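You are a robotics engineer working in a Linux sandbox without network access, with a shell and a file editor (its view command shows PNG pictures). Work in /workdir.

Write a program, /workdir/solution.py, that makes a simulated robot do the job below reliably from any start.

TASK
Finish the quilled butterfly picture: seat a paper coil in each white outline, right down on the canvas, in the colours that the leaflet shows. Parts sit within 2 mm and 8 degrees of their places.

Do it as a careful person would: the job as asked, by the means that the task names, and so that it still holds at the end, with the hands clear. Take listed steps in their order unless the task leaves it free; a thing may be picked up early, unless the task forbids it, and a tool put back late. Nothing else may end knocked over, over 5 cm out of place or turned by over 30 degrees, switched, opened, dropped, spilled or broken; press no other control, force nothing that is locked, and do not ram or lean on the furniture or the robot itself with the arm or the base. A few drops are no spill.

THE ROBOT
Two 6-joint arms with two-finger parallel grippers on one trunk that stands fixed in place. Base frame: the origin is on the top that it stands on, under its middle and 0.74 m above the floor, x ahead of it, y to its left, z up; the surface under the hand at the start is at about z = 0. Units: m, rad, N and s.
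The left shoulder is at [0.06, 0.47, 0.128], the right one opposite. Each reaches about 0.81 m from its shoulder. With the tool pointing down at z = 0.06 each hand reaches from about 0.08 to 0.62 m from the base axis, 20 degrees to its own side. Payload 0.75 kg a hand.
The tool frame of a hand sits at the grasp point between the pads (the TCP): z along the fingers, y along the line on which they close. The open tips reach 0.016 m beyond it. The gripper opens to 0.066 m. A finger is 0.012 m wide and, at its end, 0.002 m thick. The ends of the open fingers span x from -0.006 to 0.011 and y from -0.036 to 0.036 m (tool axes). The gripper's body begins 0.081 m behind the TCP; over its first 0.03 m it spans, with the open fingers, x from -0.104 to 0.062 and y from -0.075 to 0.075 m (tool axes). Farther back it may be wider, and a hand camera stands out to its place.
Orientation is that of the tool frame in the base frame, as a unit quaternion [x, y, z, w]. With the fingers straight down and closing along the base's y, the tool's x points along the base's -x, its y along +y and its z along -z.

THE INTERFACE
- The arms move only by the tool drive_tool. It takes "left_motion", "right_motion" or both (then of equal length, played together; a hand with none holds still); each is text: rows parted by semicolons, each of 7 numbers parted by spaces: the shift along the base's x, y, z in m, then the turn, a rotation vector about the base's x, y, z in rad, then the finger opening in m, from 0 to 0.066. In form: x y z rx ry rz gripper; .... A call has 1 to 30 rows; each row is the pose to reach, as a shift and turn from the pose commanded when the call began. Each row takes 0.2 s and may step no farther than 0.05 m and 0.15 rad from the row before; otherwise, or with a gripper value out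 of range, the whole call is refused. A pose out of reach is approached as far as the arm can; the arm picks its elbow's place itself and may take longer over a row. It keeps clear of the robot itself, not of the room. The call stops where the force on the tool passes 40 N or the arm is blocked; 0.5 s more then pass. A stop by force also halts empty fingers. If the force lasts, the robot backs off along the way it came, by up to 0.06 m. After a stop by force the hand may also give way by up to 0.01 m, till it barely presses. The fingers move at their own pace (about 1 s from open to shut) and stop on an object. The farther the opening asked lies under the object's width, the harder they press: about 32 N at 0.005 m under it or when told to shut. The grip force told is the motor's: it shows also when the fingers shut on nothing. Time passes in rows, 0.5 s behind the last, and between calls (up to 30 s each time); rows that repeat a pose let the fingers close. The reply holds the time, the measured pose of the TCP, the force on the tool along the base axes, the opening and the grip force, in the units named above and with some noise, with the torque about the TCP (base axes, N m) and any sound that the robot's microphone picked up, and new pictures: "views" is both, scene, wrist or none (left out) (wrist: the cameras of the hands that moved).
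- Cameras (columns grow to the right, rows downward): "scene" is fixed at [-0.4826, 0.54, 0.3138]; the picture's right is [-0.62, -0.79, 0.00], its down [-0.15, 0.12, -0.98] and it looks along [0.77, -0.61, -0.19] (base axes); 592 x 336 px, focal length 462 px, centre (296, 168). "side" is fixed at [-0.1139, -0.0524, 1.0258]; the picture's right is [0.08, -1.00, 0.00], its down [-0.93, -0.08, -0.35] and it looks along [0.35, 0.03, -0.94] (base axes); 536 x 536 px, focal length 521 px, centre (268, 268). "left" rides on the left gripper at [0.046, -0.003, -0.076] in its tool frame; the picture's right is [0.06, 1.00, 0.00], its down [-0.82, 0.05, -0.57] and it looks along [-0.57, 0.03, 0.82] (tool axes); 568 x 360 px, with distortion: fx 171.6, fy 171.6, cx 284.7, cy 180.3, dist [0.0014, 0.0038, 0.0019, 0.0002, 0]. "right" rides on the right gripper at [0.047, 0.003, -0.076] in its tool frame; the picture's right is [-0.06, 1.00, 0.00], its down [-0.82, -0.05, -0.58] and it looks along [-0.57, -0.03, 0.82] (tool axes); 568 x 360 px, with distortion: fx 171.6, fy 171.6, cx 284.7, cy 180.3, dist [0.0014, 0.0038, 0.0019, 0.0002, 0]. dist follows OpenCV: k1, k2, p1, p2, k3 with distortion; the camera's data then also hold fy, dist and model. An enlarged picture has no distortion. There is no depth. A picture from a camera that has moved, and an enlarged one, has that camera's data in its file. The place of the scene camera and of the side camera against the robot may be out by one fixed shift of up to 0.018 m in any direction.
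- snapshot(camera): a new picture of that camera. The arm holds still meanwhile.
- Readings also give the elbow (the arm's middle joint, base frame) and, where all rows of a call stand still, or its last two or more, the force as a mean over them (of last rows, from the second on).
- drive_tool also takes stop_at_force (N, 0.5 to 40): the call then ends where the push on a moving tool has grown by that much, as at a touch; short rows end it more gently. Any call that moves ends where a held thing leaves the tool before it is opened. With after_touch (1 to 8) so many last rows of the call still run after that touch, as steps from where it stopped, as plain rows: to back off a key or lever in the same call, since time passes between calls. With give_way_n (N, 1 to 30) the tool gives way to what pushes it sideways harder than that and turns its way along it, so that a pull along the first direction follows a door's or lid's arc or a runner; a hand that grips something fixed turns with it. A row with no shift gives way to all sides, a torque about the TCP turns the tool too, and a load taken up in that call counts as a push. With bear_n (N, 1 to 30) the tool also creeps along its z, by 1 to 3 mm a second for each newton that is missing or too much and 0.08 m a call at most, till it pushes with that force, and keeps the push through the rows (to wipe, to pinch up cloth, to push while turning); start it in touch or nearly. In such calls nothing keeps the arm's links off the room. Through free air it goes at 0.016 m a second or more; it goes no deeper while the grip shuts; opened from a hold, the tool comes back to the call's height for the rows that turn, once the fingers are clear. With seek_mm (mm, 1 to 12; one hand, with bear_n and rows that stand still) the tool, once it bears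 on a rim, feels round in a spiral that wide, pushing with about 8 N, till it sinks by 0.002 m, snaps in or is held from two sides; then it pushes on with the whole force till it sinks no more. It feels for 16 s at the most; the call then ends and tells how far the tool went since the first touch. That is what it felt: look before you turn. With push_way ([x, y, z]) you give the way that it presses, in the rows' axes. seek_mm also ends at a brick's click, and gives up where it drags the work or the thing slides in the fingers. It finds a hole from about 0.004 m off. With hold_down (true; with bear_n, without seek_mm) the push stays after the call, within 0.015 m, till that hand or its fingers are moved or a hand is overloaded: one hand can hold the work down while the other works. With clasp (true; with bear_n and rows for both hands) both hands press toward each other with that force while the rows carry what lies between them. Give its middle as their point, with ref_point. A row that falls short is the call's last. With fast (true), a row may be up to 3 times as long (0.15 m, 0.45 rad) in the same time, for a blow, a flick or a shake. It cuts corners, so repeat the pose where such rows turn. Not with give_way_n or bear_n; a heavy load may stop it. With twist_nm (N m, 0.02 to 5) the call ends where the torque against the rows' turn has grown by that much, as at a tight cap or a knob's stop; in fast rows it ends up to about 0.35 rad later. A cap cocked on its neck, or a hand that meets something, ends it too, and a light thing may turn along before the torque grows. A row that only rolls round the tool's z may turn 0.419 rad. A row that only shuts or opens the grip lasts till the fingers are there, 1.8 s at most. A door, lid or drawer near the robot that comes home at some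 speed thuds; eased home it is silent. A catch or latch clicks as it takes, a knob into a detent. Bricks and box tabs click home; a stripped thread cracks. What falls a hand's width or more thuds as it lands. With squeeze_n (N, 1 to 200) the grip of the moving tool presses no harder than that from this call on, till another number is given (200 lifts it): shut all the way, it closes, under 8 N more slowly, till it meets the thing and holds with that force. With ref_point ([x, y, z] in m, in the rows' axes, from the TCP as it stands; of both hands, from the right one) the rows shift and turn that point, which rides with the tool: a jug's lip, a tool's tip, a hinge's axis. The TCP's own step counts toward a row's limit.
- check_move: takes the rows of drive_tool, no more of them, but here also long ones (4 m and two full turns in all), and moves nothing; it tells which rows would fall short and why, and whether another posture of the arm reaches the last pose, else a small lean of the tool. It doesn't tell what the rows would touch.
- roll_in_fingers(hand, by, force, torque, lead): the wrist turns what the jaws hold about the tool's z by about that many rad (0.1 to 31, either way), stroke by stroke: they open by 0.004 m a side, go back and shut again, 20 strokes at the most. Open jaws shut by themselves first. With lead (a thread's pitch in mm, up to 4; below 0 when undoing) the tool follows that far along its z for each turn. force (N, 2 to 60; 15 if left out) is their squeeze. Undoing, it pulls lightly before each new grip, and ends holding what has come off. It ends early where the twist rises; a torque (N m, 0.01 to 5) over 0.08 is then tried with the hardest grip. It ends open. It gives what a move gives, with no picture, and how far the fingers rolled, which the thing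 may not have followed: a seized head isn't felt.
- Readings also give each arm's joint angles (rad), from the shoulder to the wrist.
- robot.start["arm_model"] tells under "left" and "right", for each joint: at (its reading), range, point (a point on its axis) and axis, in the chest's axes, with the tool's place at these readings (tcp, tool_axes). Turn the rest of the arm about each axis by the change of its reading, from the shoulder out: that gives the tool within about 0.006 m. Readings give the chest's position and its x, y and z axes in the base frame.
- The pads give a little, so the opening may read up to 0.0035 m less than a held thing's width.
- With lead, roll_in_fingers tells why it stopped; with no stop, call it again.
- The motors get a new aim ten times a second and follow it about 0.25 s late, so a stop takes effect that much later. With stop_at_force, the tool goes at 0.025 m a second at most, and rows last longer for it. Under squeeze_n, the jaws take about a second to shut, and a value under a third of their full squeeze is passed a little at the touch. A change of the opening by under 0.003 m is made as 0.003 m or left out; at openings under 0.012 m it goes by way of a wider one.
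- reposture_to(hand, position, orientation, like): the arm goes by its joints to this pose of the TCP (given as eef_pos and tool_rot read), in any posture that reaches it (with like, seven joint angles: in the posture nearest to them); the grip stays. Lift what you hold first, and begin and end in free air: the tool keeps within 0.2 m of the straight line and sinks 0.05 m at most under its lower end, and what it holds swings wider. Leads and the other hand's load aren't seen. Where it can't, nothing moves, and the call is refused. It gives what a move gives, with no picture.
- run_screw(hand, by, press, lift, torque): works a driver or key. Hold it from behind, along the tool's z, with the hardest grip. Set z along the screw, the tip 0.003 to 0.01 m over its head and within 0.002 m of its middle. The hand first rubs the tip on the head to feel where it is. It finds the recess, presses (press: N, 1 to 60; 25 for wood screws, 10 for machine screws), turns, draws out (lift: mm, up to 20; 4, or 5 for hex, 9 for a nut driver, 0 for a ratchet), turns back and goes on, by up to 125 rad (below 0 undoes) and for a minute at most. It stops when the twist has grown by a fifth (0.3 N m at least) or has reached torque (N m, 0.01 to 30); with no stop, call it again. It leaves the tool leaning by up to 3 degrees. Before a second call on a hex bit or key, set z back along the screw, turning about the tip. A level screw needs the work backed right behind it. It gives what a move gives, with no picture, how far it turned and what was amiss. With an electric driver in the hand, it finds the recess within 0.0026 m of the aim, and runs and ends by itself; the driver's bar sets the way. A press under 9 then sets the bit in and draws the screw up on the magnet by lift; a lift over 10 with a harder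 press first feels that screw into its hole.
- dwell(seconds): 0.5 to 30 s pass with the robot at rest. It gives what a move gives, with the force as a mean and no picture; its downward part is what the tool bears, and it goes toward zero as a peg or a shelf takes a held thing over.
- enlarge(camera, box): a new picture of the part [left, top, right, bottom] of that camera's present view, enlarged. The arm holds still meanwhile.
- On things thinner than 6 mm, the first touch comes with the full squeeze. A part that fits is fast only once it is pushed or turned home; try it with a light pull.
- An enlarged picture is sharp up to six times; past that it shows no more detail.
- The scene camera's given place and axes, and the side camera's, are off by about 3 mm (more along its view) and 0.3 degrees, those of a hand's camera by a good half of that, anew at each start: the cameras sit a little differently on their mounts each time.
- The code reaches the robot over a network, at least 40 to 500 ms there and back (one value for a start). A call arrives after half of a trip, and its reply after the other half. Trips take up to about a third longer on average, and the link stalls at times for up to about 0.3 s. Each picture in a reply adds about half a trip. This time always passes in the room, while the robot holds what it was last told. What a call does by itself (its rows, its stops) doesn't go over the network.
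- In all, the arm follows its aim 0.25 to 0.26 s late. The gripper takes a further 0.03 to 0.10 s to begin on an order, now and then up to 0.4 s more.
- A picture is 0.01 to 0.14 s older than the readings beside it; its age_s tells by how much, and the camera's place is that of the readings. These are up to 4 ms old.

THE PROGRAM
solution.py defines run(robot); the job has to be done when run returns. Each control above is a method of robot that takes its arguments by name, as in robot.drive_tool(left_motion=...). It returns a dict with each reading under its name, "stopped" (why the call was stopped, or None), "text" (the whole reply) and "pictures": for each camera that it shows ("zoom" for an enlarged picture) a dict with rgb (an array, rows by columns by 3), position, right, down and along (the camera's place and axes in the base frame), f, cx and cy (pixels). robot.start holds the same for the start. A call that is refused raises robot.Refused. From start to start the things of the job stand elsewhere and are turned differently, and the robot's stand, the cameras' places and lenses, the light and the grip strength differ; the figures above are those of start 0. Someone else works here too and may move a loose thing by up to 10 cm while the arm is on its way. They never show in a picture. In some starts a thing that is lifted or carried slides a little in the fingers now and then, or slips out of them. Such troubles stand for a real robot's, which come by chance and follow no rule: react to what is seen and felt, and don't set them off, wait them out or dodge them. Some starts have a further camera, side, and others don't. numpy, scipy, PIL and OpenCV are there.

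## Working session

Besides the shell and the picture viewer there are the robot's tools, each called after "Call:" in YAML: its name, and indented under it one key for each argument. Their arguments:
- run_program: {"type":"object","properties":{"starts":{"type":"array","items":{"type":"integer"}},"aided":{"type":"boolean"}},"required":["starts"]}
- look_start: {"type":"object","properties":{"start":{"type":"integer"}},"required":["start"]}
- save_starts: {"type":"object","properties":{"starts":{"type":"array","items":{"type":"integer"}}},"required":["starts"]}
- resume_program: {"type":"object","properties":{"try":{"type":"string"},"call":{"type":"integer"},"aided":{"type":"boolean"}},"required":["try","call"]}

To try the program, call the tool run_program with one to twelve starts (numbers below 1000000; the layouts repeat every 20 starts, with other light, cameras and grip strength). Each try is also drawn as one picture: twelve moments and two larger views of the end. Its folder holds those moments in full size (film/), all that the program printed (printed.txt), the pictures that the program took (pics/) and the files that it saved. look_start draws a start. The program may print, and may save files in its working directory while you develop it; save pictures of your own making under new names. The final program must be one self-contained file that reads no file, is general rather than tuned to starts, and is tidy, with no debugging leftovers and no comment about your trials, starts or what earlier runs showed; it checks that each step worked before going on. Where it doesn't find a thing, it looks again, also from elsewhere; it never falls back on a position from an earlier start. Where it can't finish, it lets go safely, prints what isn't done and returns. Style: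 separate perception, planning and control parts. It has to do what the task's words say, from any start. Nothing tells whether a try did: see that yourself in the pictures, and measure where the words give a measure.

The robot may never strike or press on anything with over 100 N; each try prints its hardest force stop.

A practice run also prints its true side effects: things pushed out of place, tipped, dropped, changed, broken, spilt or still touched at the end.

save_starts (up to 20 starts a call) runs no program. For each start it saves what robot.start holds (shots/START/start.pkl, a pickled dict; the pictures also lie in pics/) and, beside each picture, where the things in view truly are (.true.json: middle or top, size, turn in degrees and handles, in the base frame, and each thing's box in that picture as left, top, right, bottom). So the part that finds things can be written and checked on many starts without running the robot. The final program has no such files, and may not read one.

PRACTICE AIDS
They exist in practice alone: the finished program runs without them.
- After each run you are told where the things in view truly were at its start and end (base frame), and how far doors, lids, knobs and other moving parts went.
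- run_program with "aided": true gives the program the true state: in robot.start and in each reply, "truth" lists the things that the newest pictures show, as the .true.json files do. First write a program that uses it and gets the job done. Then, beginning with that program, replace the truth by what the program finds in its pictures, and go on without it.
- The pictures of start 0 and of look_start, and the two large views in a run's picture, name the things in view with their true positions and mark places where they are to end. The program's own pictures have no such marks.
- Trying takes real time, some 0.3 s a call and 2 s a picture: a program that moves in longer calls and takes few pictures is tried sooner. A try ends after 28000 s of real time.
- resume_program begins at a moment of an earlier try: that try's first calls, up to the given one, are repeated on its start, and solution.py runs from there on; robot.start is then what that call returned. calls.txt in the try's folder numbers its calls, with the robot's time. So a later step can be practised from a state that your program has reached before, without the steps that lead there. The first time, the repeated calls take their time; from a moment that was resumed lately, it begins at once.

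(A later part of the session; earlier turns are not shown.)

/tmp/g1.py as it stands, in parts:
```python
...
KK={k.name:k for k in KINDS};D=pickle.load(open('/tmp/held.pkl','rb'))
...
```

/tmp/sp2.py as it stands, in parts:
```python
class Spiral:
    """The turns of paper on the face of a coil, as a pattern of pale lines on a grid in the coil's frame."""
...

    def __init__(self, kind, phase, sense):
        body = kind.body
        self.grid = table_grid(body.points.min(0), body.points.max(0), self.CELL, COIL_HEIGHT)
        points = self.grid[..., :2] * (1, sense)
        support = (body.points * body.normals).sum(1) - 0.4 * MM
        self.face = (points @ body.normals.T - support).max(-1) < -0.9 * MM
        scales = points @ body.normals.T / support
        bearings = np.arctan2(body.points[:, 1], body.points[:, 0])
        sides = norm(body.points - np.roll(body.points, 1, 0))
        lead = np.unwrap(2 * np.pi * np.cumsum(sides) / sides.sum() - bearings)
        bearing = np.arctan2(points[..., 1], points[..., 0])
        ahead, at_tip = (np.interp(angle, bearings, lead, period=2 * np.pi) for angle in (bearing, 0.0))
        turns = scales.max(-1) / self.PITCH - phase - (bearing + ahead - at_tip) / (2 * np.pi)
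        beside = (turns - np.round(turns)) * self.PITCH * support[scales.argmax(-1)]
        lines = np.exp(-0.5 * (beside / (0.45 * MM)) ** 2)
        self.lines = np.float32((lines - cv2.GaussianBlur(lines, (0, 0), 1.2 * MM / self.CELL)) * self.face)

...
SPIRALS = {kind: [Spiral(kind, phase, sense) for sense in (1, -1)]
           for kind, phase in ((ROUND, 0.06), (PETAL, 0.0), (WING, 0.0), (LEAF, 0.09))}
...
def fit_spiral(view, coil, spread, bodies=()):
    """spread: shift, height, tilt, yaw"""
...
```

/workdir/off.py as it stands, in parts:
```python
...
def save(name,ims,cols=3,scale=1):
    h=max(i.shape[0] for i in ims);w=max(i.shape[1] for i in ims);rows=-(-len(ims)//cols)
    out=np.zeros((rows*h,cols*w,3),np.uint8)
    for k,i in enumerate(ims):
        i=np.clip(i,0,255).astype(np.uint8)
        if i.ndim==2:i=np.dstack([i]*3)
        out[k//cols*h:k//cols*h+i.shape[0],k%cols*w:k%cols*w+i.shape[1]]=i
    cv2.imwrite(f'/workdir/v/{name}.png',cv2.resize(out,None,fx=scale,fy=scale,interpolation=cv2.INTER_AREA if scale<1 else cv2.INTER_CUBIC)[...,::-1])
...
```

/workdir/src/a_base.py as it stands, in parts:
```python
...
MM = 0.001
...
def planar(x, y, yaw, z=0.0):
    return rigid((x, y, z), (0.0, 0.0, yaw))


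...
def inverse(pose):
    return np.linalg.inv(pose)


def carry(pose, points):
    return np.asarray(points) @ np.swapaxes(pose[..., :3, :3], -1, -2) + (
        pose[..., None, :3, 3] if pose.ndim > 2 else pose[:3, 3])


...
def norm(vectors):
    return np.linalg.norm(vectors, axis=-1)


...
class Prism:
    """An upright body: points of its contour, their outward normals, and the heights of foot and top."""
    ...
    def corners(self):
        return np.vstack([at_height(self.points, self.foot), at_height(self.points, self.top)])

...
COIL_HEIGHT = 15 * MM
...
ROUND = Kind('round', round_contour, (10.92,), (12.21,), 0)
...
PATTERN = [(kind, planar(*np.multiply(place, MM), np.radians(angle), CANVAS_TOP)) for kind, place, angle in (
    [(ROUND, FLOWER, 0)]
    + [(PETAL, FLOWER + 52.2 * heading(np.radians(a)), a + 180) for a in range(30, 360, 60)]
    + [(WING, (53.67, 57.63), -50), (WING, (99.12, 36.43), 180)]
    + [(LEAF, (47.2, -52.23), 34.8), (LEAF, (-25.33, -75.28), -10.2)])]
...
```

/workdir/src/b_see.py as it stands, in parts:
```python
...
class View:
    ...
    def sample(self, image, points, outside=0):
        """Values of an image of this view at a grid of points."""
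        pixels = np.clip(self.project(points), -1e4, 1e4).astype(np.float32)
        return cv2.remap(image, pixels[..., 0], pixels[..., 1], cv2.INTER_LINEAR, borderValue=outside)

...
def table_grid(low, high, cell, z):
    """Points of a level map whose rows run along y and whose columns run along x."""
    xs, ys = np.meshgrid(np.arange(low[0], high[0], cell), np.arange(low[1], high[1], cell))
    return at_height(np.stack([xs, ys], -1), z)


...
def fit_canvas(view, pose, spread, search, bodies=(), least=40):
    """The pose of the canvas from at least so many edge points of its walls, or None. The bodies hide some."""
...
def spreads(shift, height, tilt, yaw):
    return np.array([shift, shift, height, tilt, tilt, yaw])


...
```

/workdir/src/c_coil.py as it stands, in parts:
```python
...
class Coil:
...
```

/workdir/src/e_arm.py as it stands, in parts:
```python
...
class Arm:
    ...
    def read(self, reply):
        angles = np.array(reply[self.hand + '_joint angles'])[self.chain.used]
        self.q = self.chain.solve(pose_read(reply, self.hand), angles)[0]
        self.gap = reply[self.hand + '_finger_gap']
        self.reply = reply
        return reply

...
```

```bash
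cd /workdir && cat > /tmp/h5.py <<'EOF'
__name__='x'
exec(open('/tmp/g1.py').read());exec(open('/tmp/sp2.py').read())
import collections
S=collections.defaultdict(list)
for a,d in zip(D,D[1:]):
    if d['what']!='contact' or 'canvas' not in d: continue
    k=d['k'];sp=spreads(4*MM,2*MM,.06,.07)
    P0=fit_spiral(a['v'],Coil(k,d['colour'],a['pose']),sp);P=fit_spiral(d['v'],Coil(k,d['colour'],d['pose']),sp)
    E=P@inverse(P0)@a['pose']
    i=np.argmin([norm((d['canvas']@p)[:2,3]-P[:2,3]) for _,p in PATTERN])
    f=fit_canvas(d['v'],d['canvas'],spreads(1.5*MM,1*MM,.004,.004),2.5*MM,[carry(P,Prism(k.body.points,None,8*MM,COIL_HEIGHT).corners())],12)
    if not f: continue
    goal=f.pose@PATTERN[i][1];c=(k.centre,0,0);v=goal[:3,3]-d['v'].eye;A=planar(0,0,np.arctan2(v[1],v[0]))[:3,:3]
    r=[np.r_[(carry(X,c)-carry(goal,c))@A*1e3,np.cross([0,0,1],X[:3,2]-goal[:3,2]+[0,0,1])[:2]@A[:2,:2]*57.3] for X in(P,E)]
    if r[1][2]<1.2: S[k.name].append(np.r_[r[0],r[1]])
for k,R in S.items(): R=np.array(R);print(k,len(R),'\n spiral',R[:,:5].mean(0).round(2),R[:,:5].std(0).round(2),'\n exact ',R[:,5:].mean(0).round(2),R[:,5:].std(0).round(2))
EOF
OMP_NUM_THREADS=1 python3 /tmp/h5.py
cat > /tmp/h6.py <<'EOF'
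__name__='x'
exec(open('/tmp/g1.py').read());exec(open('/tmp/sp2.py').read())
ims=[]
for d in [d for d in D if d['k'] is ROUND and d['what']=='confirm'][:12]:
    g=carry(d['pose'],table_grid((-.014,-.014),(.014,.014),.1*MM,COIL_HEIGHT));ims.append(d['v'].sample(d['v'].rgb,g)[::-1])
save('a',ims,4,1.2)
EOF
python3 /tmp/h6.py
```

```text
round 11 
 spiral [ 0.31 -0.08 -0.8   0.34  0.21] [0.62 0.2  1.2  0.32 0.87] 
 exact  [ 0.28 -0.13 -0.77 -0.13  0.05] [0.48 0.23 0.8  0.32 0.51]
petal 68 
 spiral [ 1.12 -0.01 -1.26 -0.36 -1.05] [0.42 0.4  0.45 0.49 0.58] 
 exact  [ 0.42  0.06 -0.25 -0.03 -0.84] [0.4  0.39 0.45 0.32 0.59]
leaf 16 
 spiral [ 0.03  0.18 -0.23  0.15 -0.05] [0.47 0.34 0.25 0.76 1.04] 
 exact  [ 0.26  0.15 -0.51  0.11 -0.37] [0.3  0.25 0.14 0.4  0.34]
wing 21 
 spiral [ 0.22  0.11 -0.09 -0.06 -0.  ] [0.54 0.25 0.36 0.52 0.45] 
 exact  [ 0.27  0.14 -0.19  0.18  0.23] [0.53 0.25 0.25 0.37 0.46]
```

View /workdir/v/a.png

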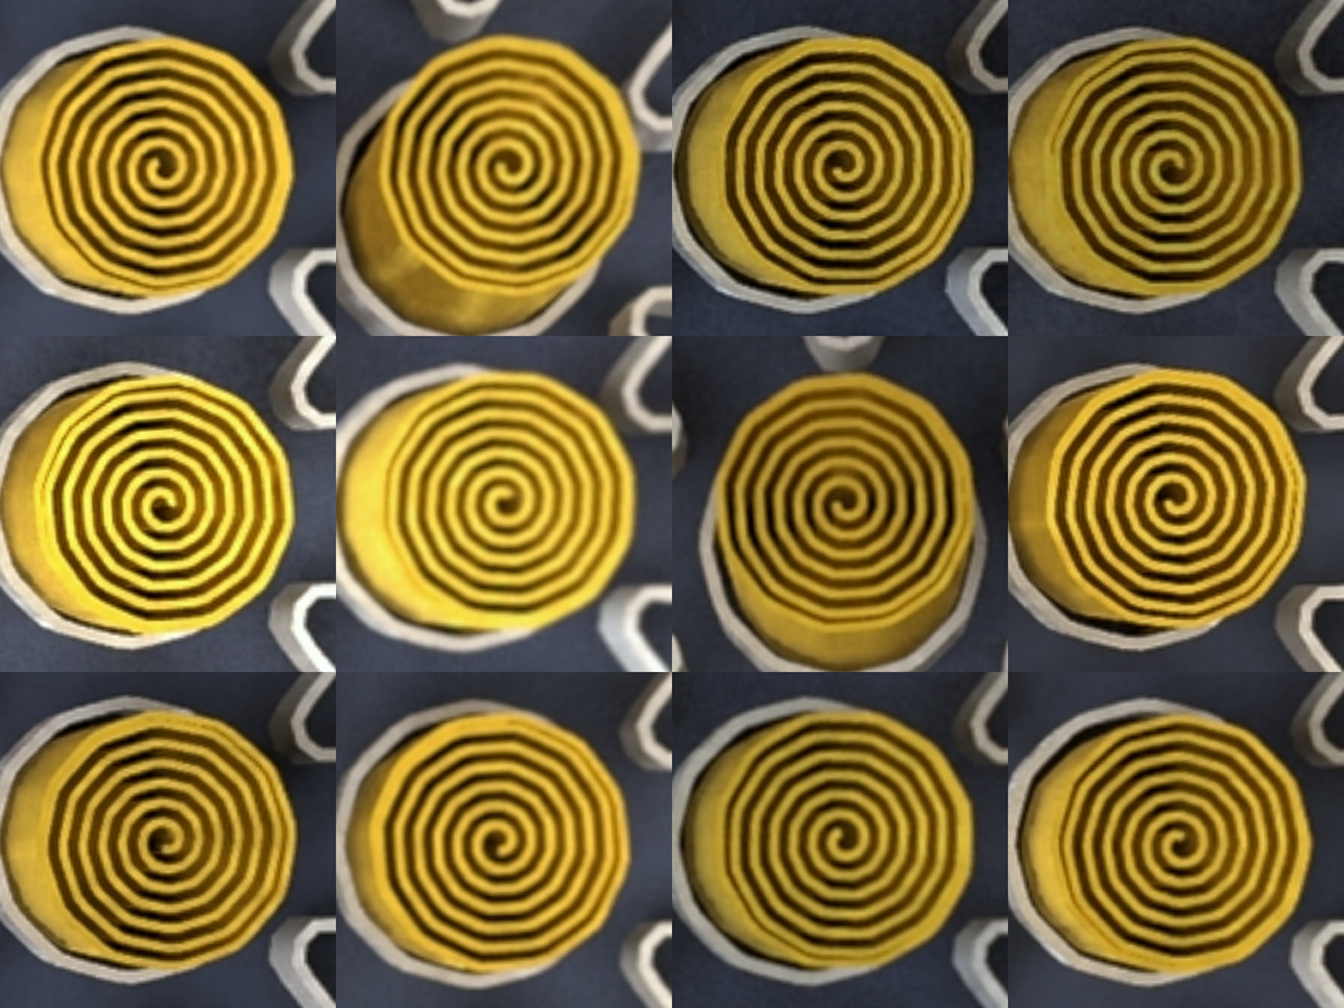

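```bash
cd /workdir && python3 - <<'EOF'
s=open('/tmp/sp2.py').read()
s=s.replace("def __init__(self, kind, phase, sense):","def __init__(self, kind, phase, sense, pitch=.158, inset=.9, ring=0, thick=.4):\n        self.PITCH=pitch")
s=s.replace("< -0.9 * MM","< -inset * MM").replace(".sum(1) - 0.4 * MM",".sum(1) - thick * MM")
s=s.replace("        self.lines = np.float32(","        if ring: lines = np.maximum(lines * (scales.max(-1) < 1), np.exp(-0.5 * (np.minimum(scales.max(-1) - 1, 0 if ring == 2 else 9) * support[scales.argmax(-1)] / (0.45 * MM)) ** 2))\n        self.lines = np.float32(")
open('/tmp/sp2.py','w').write(s)
EOF
cat > /tmp/h7.py <<'EOF'
__name__='x'
exec(open('/tmp/g1.py').read());exec(open('/tmp/sp2.py').read())
import sys
for k in [KK[n] for n in sys.argv[1:]]:
  DD=[]
  for d in [d for d in D if d['k'] is k and d['what']=='confirm'][:24]:
    f=fit_canvas(d['v'],d['canvas'],spreads(1.5*MM,2*MM,.004,.004),2.5*MM,[carry(d['pose'],Prism(k.body.points,None,8*MM,COIL_HEIGHT).corners())],12)
    if f: DD.append((d,f.pose@PATTERN[d['outline']][1]))
  for ring,inset in((0,.9),(1,.9),(2,.9),(1,.3),(2,.3),(2,1.6)):
    for pitch,phase in((.158,0),(.158,.06),(.156,.06),(.156,.12),(.160,0)):
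        if k is ROUND and (pitch,phase)==(.158,.06): phase=.33
        SPIRALS[k]=[Spiral(k,phase,1,pitch,inset,ring)];R=[]
        for d,goal in DD:
            P=fit_spiral(d['v'],Coil(k,d['colour'],goal),spreads(3*MM,3*MM,.06,.05))
            if P is None: continue
            c=(k.centre,0,0);v=goal[:3,3]-d['v'].eye;A=planar(0,0,np.arctan2(v[1],v[0]))[:3,:3]
            R.append(np.r_[(carry(P,c)-carry(goal,c))@A*1e3,np.cross([0,0,1],P[:3,2]-goal[:3,2]+[0,0,1])[:2]@A[:2,:2]*57.3,fit_spiral.score])
        R=np.array(R)
        if len(R): print(k.name,ring,inset,pitch,phase,len(R),R.mean(0).round(3),R.std(0).round(2),flush=True)
EOF
(OMP_NUM_THREADS=1 python3 /tmp/h7.py round petal > /tmp/o1.txt &  OMP_NUM_THREADS=1 python3 /tmp/h7.py leaf wing > /tmp/o2.txt; wait); cat /tmp/o1.txt /tmp/o2.txt | awk '{print}' | sed 's/  */ /g'
```

```text
round 0 0.9 0.158 0 12 [-0.012 -0.048 -0.3 0.094 0.139 0.906] [0.39 0.2 0.96 0.22 0.21 0.01]
round 0 0.9 0.158 0.33 12 [-0.063 -0.049 -0.188 0.092 0.172 0.905] [0.37 0.2 0.87 0.23 0.22 0.02]
round 0 0.9 0.156 0.06 12 [-0.221 -0.052 0.268 0.073 0.191 0.908] [0.6 0.2 1.09 0.22 0.14 0.02]
round 0 0.9 0.156 0.12 12 [-0.257 -0.054 0.335 0.073 0.228 0.909] [0.35 0.22 0.89 0.19 0.17 0.02]
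round 0 0.9 0.16 0 12 [ 0.02 -0.043 -0.492 0.113 0.161 0.893] [0.5 0.2 1.12 0.26 0.22 0.02]
round 1 0.9 0.158 0 12 [ 0.009 -0.045 -0.355 0.104 0.127 0.907] [0.38 0.2 0.95 0.26 0.19 0.01]
round 1 0.9 0.158 0.33 12 [-0.042 -0.048 -0.256 0.097 0.175 0.907] [0.36 0.2 0.86 0.24 0.18 0.02]
round 1 0.9 0.156 0.06 12 [-0.317 -0.041 0.508 0.119 0.217 0.909] [0.64 0.2 1. 0.27 0.16 0.02]
round 1 0.9 0.156 0.12 12 [-0.246 -0.052 0.296 0.078 0.231 0.91 ] [0.34 0.21 0.86 0.21 0.17 0.01]
round 1 0.9 0.16 0 12 [ 0.033 -0.041 -0.537 0.121 0.165 0.895] [0.49 0.2 1.1 0.24 0.17 0.02]
round 2 0.9 0.158 0 12 [ 0.011 -0.047 -0.399 0.093 0.17 0.906] [0.37 0.2 0.94 0.29 0.2 0.01]
round 2 0.9 0.158 0.33 12 [-0.042 -0.047 -0.285 0.099 0.207 0.905] [0.37 0.2 0.87 0.27 0.23 0.02]
round 2 0.9 0.156 0.06 12 [-0.321 -0.04 0.476 0.118 0.265 0.906] [0.63 0.2 0.97 0.29 0.16 0.02]
round 2 0.9 0.156 0.12 12 [-0.182 -0.047 0.02 0.092 0.271 0.909] [0.42 0.21 1.01 0.27 0.19 0.02]
round 2 0.9 0.16 0 12 [ 0.019 -0.039 -0.547 0.125 0.225 0.893] [0.47 0.21 1.06 0.26 0.16 0.02]
round 1 0.3 0.158 0 12 [-0. -0.069 -0.522 0.022 0.344 0.888] [0.37 0.21 0.77 0.26 0.22 0.02]
round 1 0.3 0.158 0.33 12 [-0.017 -0.074 -0.485 0.003 0.341 0.889] [0.35 0.21 0.73 0.2 0.17 0.02]
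round 1 0.3 0.156 0.06 12 [-0.1 -0.069 -0.233 0.02 0.357 0.885] [0.5 0.2 0.94 0.29 0.23 0.02]
round 1 0.3 0.156 0.12 12 [-0.175 -0.074 -0.125 0.001 0.409 0.886] [0.42 0.21 0.9 0.23 0.2 0.02]
round 1 0.3 0.16 0 12 [ 0.032 -0.09 -0.715 -0.051 0.38 0.881] [0.46 0.22 0.9 0.21 0.21 0.02]
round 2 0.3 0.158 0 12 [ 0.108 -0.068 -0.887 0.027 0.396 0.862] [0.37 0.21 0.78 0.29 0.22 0.02]
round 2 0.3 0.158 0.33 12 [ 0.049 -0.077 -0.781 -0.003 0.461 0.863] [0.36 0.22 0.73 0.21 0.16 0.02]
round 2 0.3 0.156 0.06 12 [-0.022 -0.066 -0.537 0.032 0.435 0.855] [0.51 0.2 0.92 0.29 0.18 0.02]
round 2 0.3 0.156 0.12 12 [-0.084 -0.076 -0.446 -0.003 0.474 0.855] [0.43 0.2 0.88 0.24 0.2 0.02]
round 2 0.3 0.16 0 12 [ 0.122 -0.09 -1.028 -0.05 0.431 0.856] [0.46 0.22 0.91 0.21 0.22 0.03]
round 2 1.6 0.158 0 12 [ 0.014 -0.076 -0.286 -0.016 0.029 0.915] [0.43 0.24 1.04 0.14 0.15 0.02]
round 2 1.6 0.158 0.33 12 [ 0.023 -0.073 -0.45 -0.007 0.116 0.915] [0.46 0.24 1.06 0.13 0.14 0.02]
round 2 1.6 0.156 0.06 12 [-0.284 -0.071 0.536 -0.002 0.064 0.918] [0.67 0.24 1.07 0.14 0.16 0.02]
round 2 1.6 0.156 0.12 12 [-0.148 -0.08 0.048 -0.034 0.11 0.918] [0.45 0.24 1.07 0.14 0.12 0.02]
round 2 1.6 0.16 0 12 [ 0.116 -0.071 -0.737 -0.002 0.027 0.906] [0.58 0.23 1.1 0.15 0.17 0.02]
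petal 0 0.9 0.158 0 24 [ 0.486 0.023 -0.876 -0.173 -0.261 0.919] [0.42 0.43 0.19 0.18 0.31 0.02]
petal 0 0.9 0.158 0.06 24 [ 1.02 0.009 -2.532 -0.234 -0.084 0.912] [0.51 0.44 0.35 0.18 0.52 0.02]
petal 0 0.9 0.156 0.06 24 [ 0.508 0.005 -0.932 -0.245 -0.211 0.911] [0.5 0.43 0.33 0.2 0.56 0.02]
petal 0 0.9 0.156 0.12 24 [ 1.042 -0.011 -2.587 -0.315 -0.043 0.89 ] [0.58 0.44 0.47 0.2 0.8 0.02]
petal 0 0.9 0.16 0 24 [ 0.992 0.03 -2.441 -0.151 -0.154 0.921] [0.45 0.44 0.23 0.17 0.29 0.02]
petal 1 0.9 0.158 0 24 [ 0.483 0.045 -0.894 -0.091 -0.245 0.924] [0.41 0.43 0.17 0.15 0.29 0.02]
petal 1 0.9 0.158 0.06 24 [ 1.028 0.022 -2.563 -0.186 -0.093 0.916] [0.5 0.43 0.33 0.16 0.48 0.02]
petal 1 0.9 0.156 0.06 24 [ 0.51 0.031 -0.956 -0.148 -0.201 0.915] [0.48 0.43 0.31 0.18 0.51 0.02]
petal 1 0.9 0.156 0.12 24 [ 1.053 0.004 -2.622 -0.259 -0.053 0.894] [0.56 0.43 0.45 0.18 0.75 0.02]
petal 1 0.9 0.16 0 24 [ 0.997 0.043 -2.465 -0.102 -0.159 0.925] [0.44 0.43 0.21 0.15 0.28 0.02]
petal 2 0.9 0.158 0 24 [ 0.448 0.081 -0.892 0.041 -0.157 0.925] [0.39 0.42 0.14 0.13 0.32 0.02]
petal 2 0.9 0.158 0.06 24 [ 0.994 0.064 -2.55 -0.031 -0.014 0.917] [0.47 0.41 0.3 0.18 0.41 0.02]
petal 2 0.9 0.156 0.06 24 [ 0.47 0.067 -0.952 -0.016 -0.101 0.916] [0.45 0.42 0.27 0.13 0.4 0.02]
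petal 2 0.9 0.156 0.12 24 [ 1.021 0.047 -2.613 -0.099 0.021 0.895] [0.54 0.41 0.42 0.17 0.66 0.02]
petal 2 0.9 0.16 0 24 [ 0.966 0.084 -2.456 0.047 -0.094 0.925] [0.42 0.41 0.18 0.2 0.32 0.02]
petal 1 0.3 0.158 0 24 [ 0.464 0.097 -0.826 0.097 -0.232 0.919] [0.43 0.41 0.19 0.18 0.33 0.02]
petal 1 0.3 0.158 0.06 24 [ 0.952 0.071 -2.33 -0.017 -0.087 0.908] [0.5 0.41 0.34 0.25 0.65 0.02]
petal 1 0.3 0.156 0.06 24 [ 0.463 0.105 -0.837 0.123 -0.154 0.909] [0.51 0.4 0.33 0.19 0.61 0.02]
petal 1 0.3 0.156 0.12 24 [ 0.974 0.074 -2.355 -0.009 -0.077 0.885] [0.58 0.4 0.46 0.26 0.94 0.02]
petal 1 0.3 0.16 0 24 [ 0.926 0.074 -2.272 -0.001 -0.13 0.919] [0.43 0.41 0.21 0.25 0.36 0.02]
petal 2 0.3 0.158 0 24 [ 0.485 0.072 -0.974 0.005 -0.155 0.91 ] [0.42 0.42 0.15 0.2 0.27 0.02]
petal 2 0.3 0.158 0.06 24 [ 0.944 0.055 -2.445 -0.072 0.045 0.909] [0.48 0.42 0.29 0.19 0.41 0.02]
petal 2 0.3 0.156 0.06 24 [ 0.484 0.079 -0.987 0.029 -0.074 0.9 ] [0.48 0.42 0.29 0.18 0.44 0.02]
petal 2 0.3 0.156 0.12 24 [ 0.958 0.058 -2.463 -0.067 0.075 0.886] [0.54 0.41 0.42 0.2 0.69 0.02]
petal 2 0.3 0.16 0 24 [ 0.917 0.057 -2.383 -0.062 0.003 0.918] [0.42 0.42 0.18 0.19 0.26 0.02]
petal 2 1.6 0.158 0 24 [ 0.454 0.092 -0.881 0.078 -0.196 0.926] [0.39 0.42 0.14 0.15 0.32 0.02]
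petal 2 1.6 0.158 0.06 24 [ 1.064 0.057 -2.67 -0.054 -0.118 0.917] [0.48 0.42 0.3 0.16 0.48 0.02]
petal 2 1.6 0.156 0.06 24 [ 0.494 0.082 -1.025 0.035 -0.102 0.917] [0.45 0.42 0.27 0.15 0.45 0.02]
petal 2 1.6 0.156 0.12 24 [ 1.124 0.04 -2.829 -0.126 -0.084 0.895] [0.54 0.43 0.41 0.2 0.75 0.02]
petal 2 1.6 0.16 0 24 [ 0.996 0.07 -2.471 -0.002 -0.182 0.925] [0.42 0.42 0.19 0.17 0.3 0.02]
leaf 0 0.9 0.158 0 21 [-1.067 -0.016 2.148 0.128 0.486 0.904] [0.53 0.4 0.35 1. 1.01 0.02]
leaf 0 0.9 0.158 0.06 21 [-0.546 -0.046 0.517 0.017 0.633 0.919] [0.47 0.41 0.35 0.94 0.89 0.02]
leaf 0 0.9 0.156 0.06 21 [-1.059 -0.087 2.075 -0.144 0.564 0.918] [0.51 0.4 0.35 0.93 0.93 0.02]
leaf 0 0.9 0.156 0.12 21 [-0.545 -0.129 0.463 -0.308 0.714 0.917] [0.45 0.42 0.35 0.92 0.81 0.02]
leaf 0 0.9 0.16 0 21 [-0.565 0.034 0.619 0.325 0.56 0.905] [0.49 0.4 0.35 0.98 1. 0.02]
leaf 1 0.9 0.158 0 21 [-1.057 0.009 2.11 0.227 0.478 0.909] [0.51 0.38 0.33 0.8 0.98 0.02]
leaf 1 0.9 0.158 0.06 21 [-0.529 -0.039 0.481 0.044 0.595 0.924] [0.43 0.39 0.34 0.76 0.83 0.02]
leaf 1 0.9 0.156 0.06 21 [-1.055 -0.057 2.045 -0.028 0.572 0.923] [0.49 0.39 0.34 0.78 0.88 0.02]
leaf 1 0.9 0.156 0.12 21 [-0.529 -0.127 0.426 -0.299 0.684 0.922] [0.42 0.4 0.35 0.75 0.76 0.02]
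leaf 1 0.9 0.16 0 21 [-0.543 0.029 0.579 0.307 0.508 0.91 ] [0.46 0.38 0.34 0.76 0.95 0.02]
leaf 2 0.9 0.158 0 21 [-1.063 0.037 2.091 0.337 0.513 0.91 ] [0.49 0.38 0.33 0.66 1. 0.02]
leaf 2 0.9 0.158 0.06 21 [-0.535 -0.026 0.478 0.095 0.605 0.925] [0.4 0.4 0.35 0.63 0.84 0.02]
leaf 2 0.9 0.156 0.06 21 [-1.059 -0.029 2.025 0.081 0.6 0.924] [0.47 0.38 0.34 0.65 0.88 0.02]
leaf 2 0.9 0.156 0.12 21 [-0.536 -0.104 0.423 -0.21 0.698 0.924] [0.38 0.4 0.35 0.66 0.74 0.02]
leaf 2 0.9 0.16 0 21 [-0.551 0.048 0.578 0.381 0.522 0.911] [0.43 0.38 0.34 0.62 0.96 0.02]
leaf 1 0.3 0.158 0 21 [-1.004 0.123 1.978 0.666 0.486 0.901] [0.51 0.36 0.37 0.95 0.82 0.02]
leaf 1 0.3 0.158 0.06 21 [-0.513 0.019 0.463 0.263 0.566 0.921] [0.41 0.35 0.33 0.48 0.61 0.02]
leaf 1 0.3 0.156 0.06 21 [-1.02 0.081 1.948 0.503 0.602 0.913] [0.5 0.36 0.37 0.8 0.81 0.02]
leaf 1 0.3 0.156 0.12 21 [-0.529 -0.029 0.443 0.08 0.675 0.919] [0.4 0.34 0.34 0.4 0.59 0.02]
leaf 1 0.3 0.16 0 21 [-0.511 0.06 0.525 0.424 0.463 0.909] [0.41 0.35 0.33 0.62 0.64 0.02]
leaf 2 0.3 0.158 0 21 [-0.975 0.178 1.855 0.877 0.544 0.878] [0.53 0.41 0.41 1.27 0.87 0.02]
leaf 2 0.3 0.158 0.06 21 [-0.48 0.082 0.323 0.51 0.623 0.911] [0.41 0.37 0.34 0.67 0.62 0.02]
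leaf 2 0.3 0.156 0.06 21 [-0.993 0.138 1.824 0.722 0.667 0.89 ] [0.52 0.38 0.4 1.03 0.84 0.02]
leaf 2 0.3 0.156 0.12 21 [-0.494 0.044 0.298 0.364 0.721 0.909] [0.4 0.36 0.34 0.56 0.6 0.02]
leaf 2 0.3 0.16 0 21 [-0.477 0.115 0.383 0.64 0.518 0.898] [0.42 0.37 0.34 0.8 0.64 0.02]
leaf 2 1.6 0.158 0 21 [-1.142 -0.03 2.281 0.072 0.557 0.913] [0.53 0.39 0.31 0.66 1.11 0.02]
leaf 2 1.6 0.158 0.06 21 [-0.572 -0.103 0.561 -0.206 0.63 0.927] [0.44 0.39 0.34 0.66 0.91 0.02]
leaf 2 1.6 0.156 0.06 21 [-1.09 -0.09 2.1 -0.158 0.6 0.927] [0.48 0.39 0.32 0.67 0.93 0.02]
leaf 2 1.6 0.156 0.12 21 [-0.517 -0.195 0.379 -0.563 0.666 0.926] [0.4 0.42 0.34 0.72 0.76 0.02]
leaf 2 1.6 0.16 0 21 [-0.64 -0.033 0.784 0.062 0.591 0.913] [0.48 0.38 0.33 0.69 1.09 0.02]
wing 0 0.9 0.158 0 21 [ 0.229 0.089 -0.238 0.062 0.318 0.912] [0.48 0.28 0.29 0.24 0.4 0.02]
wing 0 0.9 0.158 0.06 21 [ 0.832 0.079 -1.891 0.016 0.489 0.903] [0.48 0.28 0.3 0.24 0.35 0.02]
wing 0 0.9 0.156 0.06 21 [ 0.244 0.059 -0.316 -0.056 0.417 0.903] [0.47 0.28 0.3 0.27 0.37 0.02]
wing 0 0.9 0.156 0.12 21 [ 0.836 0.058 -1.96 -0.068 0.612 0.881] [0.49 0.28 0.32 0.25 0.39 0.02]
wing 0 0.9 0.16 0 21 [ 0.816 0.107 -1.786 0.124 0.353 0.912] [0.48 0.28 0.31 0.22 0.41 0.02]
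wing 1 0.9 0.158 0 21 [ 0.254 0.093 -0.284 0.077 0.287 0.914] [0.48 0.28 0.3 0.29 0.41 0.02]
wing 1 0.9 0.158 0.06 21 [ 0.869 0.071 -1.956 -0.014 0.435 0.906] [0.48 0.28 0.3 0.28 0.36 0.02]
wing 1 0.9 0.156 0.06 21 [ 0.266 0.063 -0.36 -0.041 0.395 0.906] [0.47 0.28 0.3 0.31 0.37 0.02]
wing 1 0.9 0.156 0.12 21 [ 0.872 0.048 -2.022 -0.105 0.561 0.884] [0.49 0.28 0.32 0.31 0.38 0.02]
wing 1 0.9 0.16 0 21 [ 0.853 0.097 -1.851 0.087 0.301 0.914] [0.47 0.28 0.31 0.26 0.42 0.02]
wing 2 0.9 0.158 0 21 [ 0.237 0.102 -0.285 0.115 0.346 0.915] [0.48 0.27 0.3 0.34 0.43 0.02]
wing 2 0.9 0.158 0.06 21 [ 0.853 0.08 -1.945 0.021 0.484 0.907] [0.48 0.28 0.3 0.35 0.37 0.02]
wing 2 0.9 0.156 0.06 21 [ 0.245 0.071 -0.357 -0.008 0.464 0.907] [0.47 0.28 0.3 0.37 0.37 0.02]
wing 2 0.9 0.156 0.12 21 [ 0.856 0.057 -2.009 -0.069 0.604 0.886] [0.5 0.28 0.32 0.38 0.39 0.02]
wing 2 0.9 0.16 0 21 [ 0.832 0.105 -1.836 0.12 0.361 0.915] [0.47 0.28 0.32 0.33 0.42 0.02]
wing 1 0.3 0.158 0 21 [ 0.273 0.145 -0.321 0.272 0.251 0.899] [0.5 0.26 0.32 0.19 0.3 0.02]
wing 1 0.3 0.158 0.06 21 [ 0.828 0.09 -1.814 0.056 0.376 0.895] [0.51 0.26 0.33 0.21 0.32 0.02]
wing 1 0.3 0.156 0.06 21 [ 0.248 0.139 -0.322 0.245 0.395 0.888] [0.51 0.26 0.33 0.2 0.36 0.02]
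wing 1 0.3 0.156 0.12 21 [ 0.818 0.09 -1.825 0.055 0.472 0.872] [0.53 0.26 0.35 0.24 0.42 0.02]
wing 1 0.3 0.16 0 21 [ 0.824 0.093 -1.761 0.067 0.274 0.905] [0.5 0.27 0.32 0.18 0.29 0.02]
wing 2 0.3 0.158 0 21 [ 0.343 0.16 -0.541 0.326 0.275 0.871] [0.5 0.26 0.34 0.19 0.31 0.03]
wing 2 0.3 0.158 0.06 21 [ 0.877 0.1 -2.008 0.093 0.437 0.881] [0.5 0.27 0.34 0.21 0.29 0.02]
wing 2 0.3 0.156 0.06 21 [ 0.311 0.154 -0.538 0.303 0.436 0.861] [0.5 0.26 0.33 0.19 0.29 0.03]
wing 2 0.3 0.156 0.12 21 [ 0.87 0.1 -2.025 0.09 0.527 0.858] [0.51 0.27 0.34 0.25 0.31 0.02]
wing 2 0.3 0.16 0 21 [ 0.878 0.104 -1.957 0.111 0.321 0.89 ] [0.5 0.27 0.35 0.19 0.36 0.02]
wing 2 1.6 0.158 0 21 [ 0.191 0.07 -0.221 -0.005 0.442 0.912] [0.5 0.28 0.3 0.16 0.39 0.02]
wing 2 1.6 0.158 0.06 21 [ 0.887 0.045 -2.04 -0.107 0.498 0.903] [0.48 0.29 0.31 0.15 0.38 0.02]
wing 2 1.6 0.156 0.06 21 [ 0.283 0.032 -0.453 -0.152 0.472 0.904] [0.48 0.28 0.3 0.17 0.39 0.02]
wing 2 1.6 0.156 0.12 21 [ 0.974 0.004 -2.268 -0.267 0.535 0.881] [0.5 0.29 0.32 0.17 0.41 0.02]
wing 2 1.6 0.16 0 21 [ 0.794 0.087 -1.782 0.055 0.438 0.911] [0.48 0.29 0.31 0.14 0.41 0.02]
```

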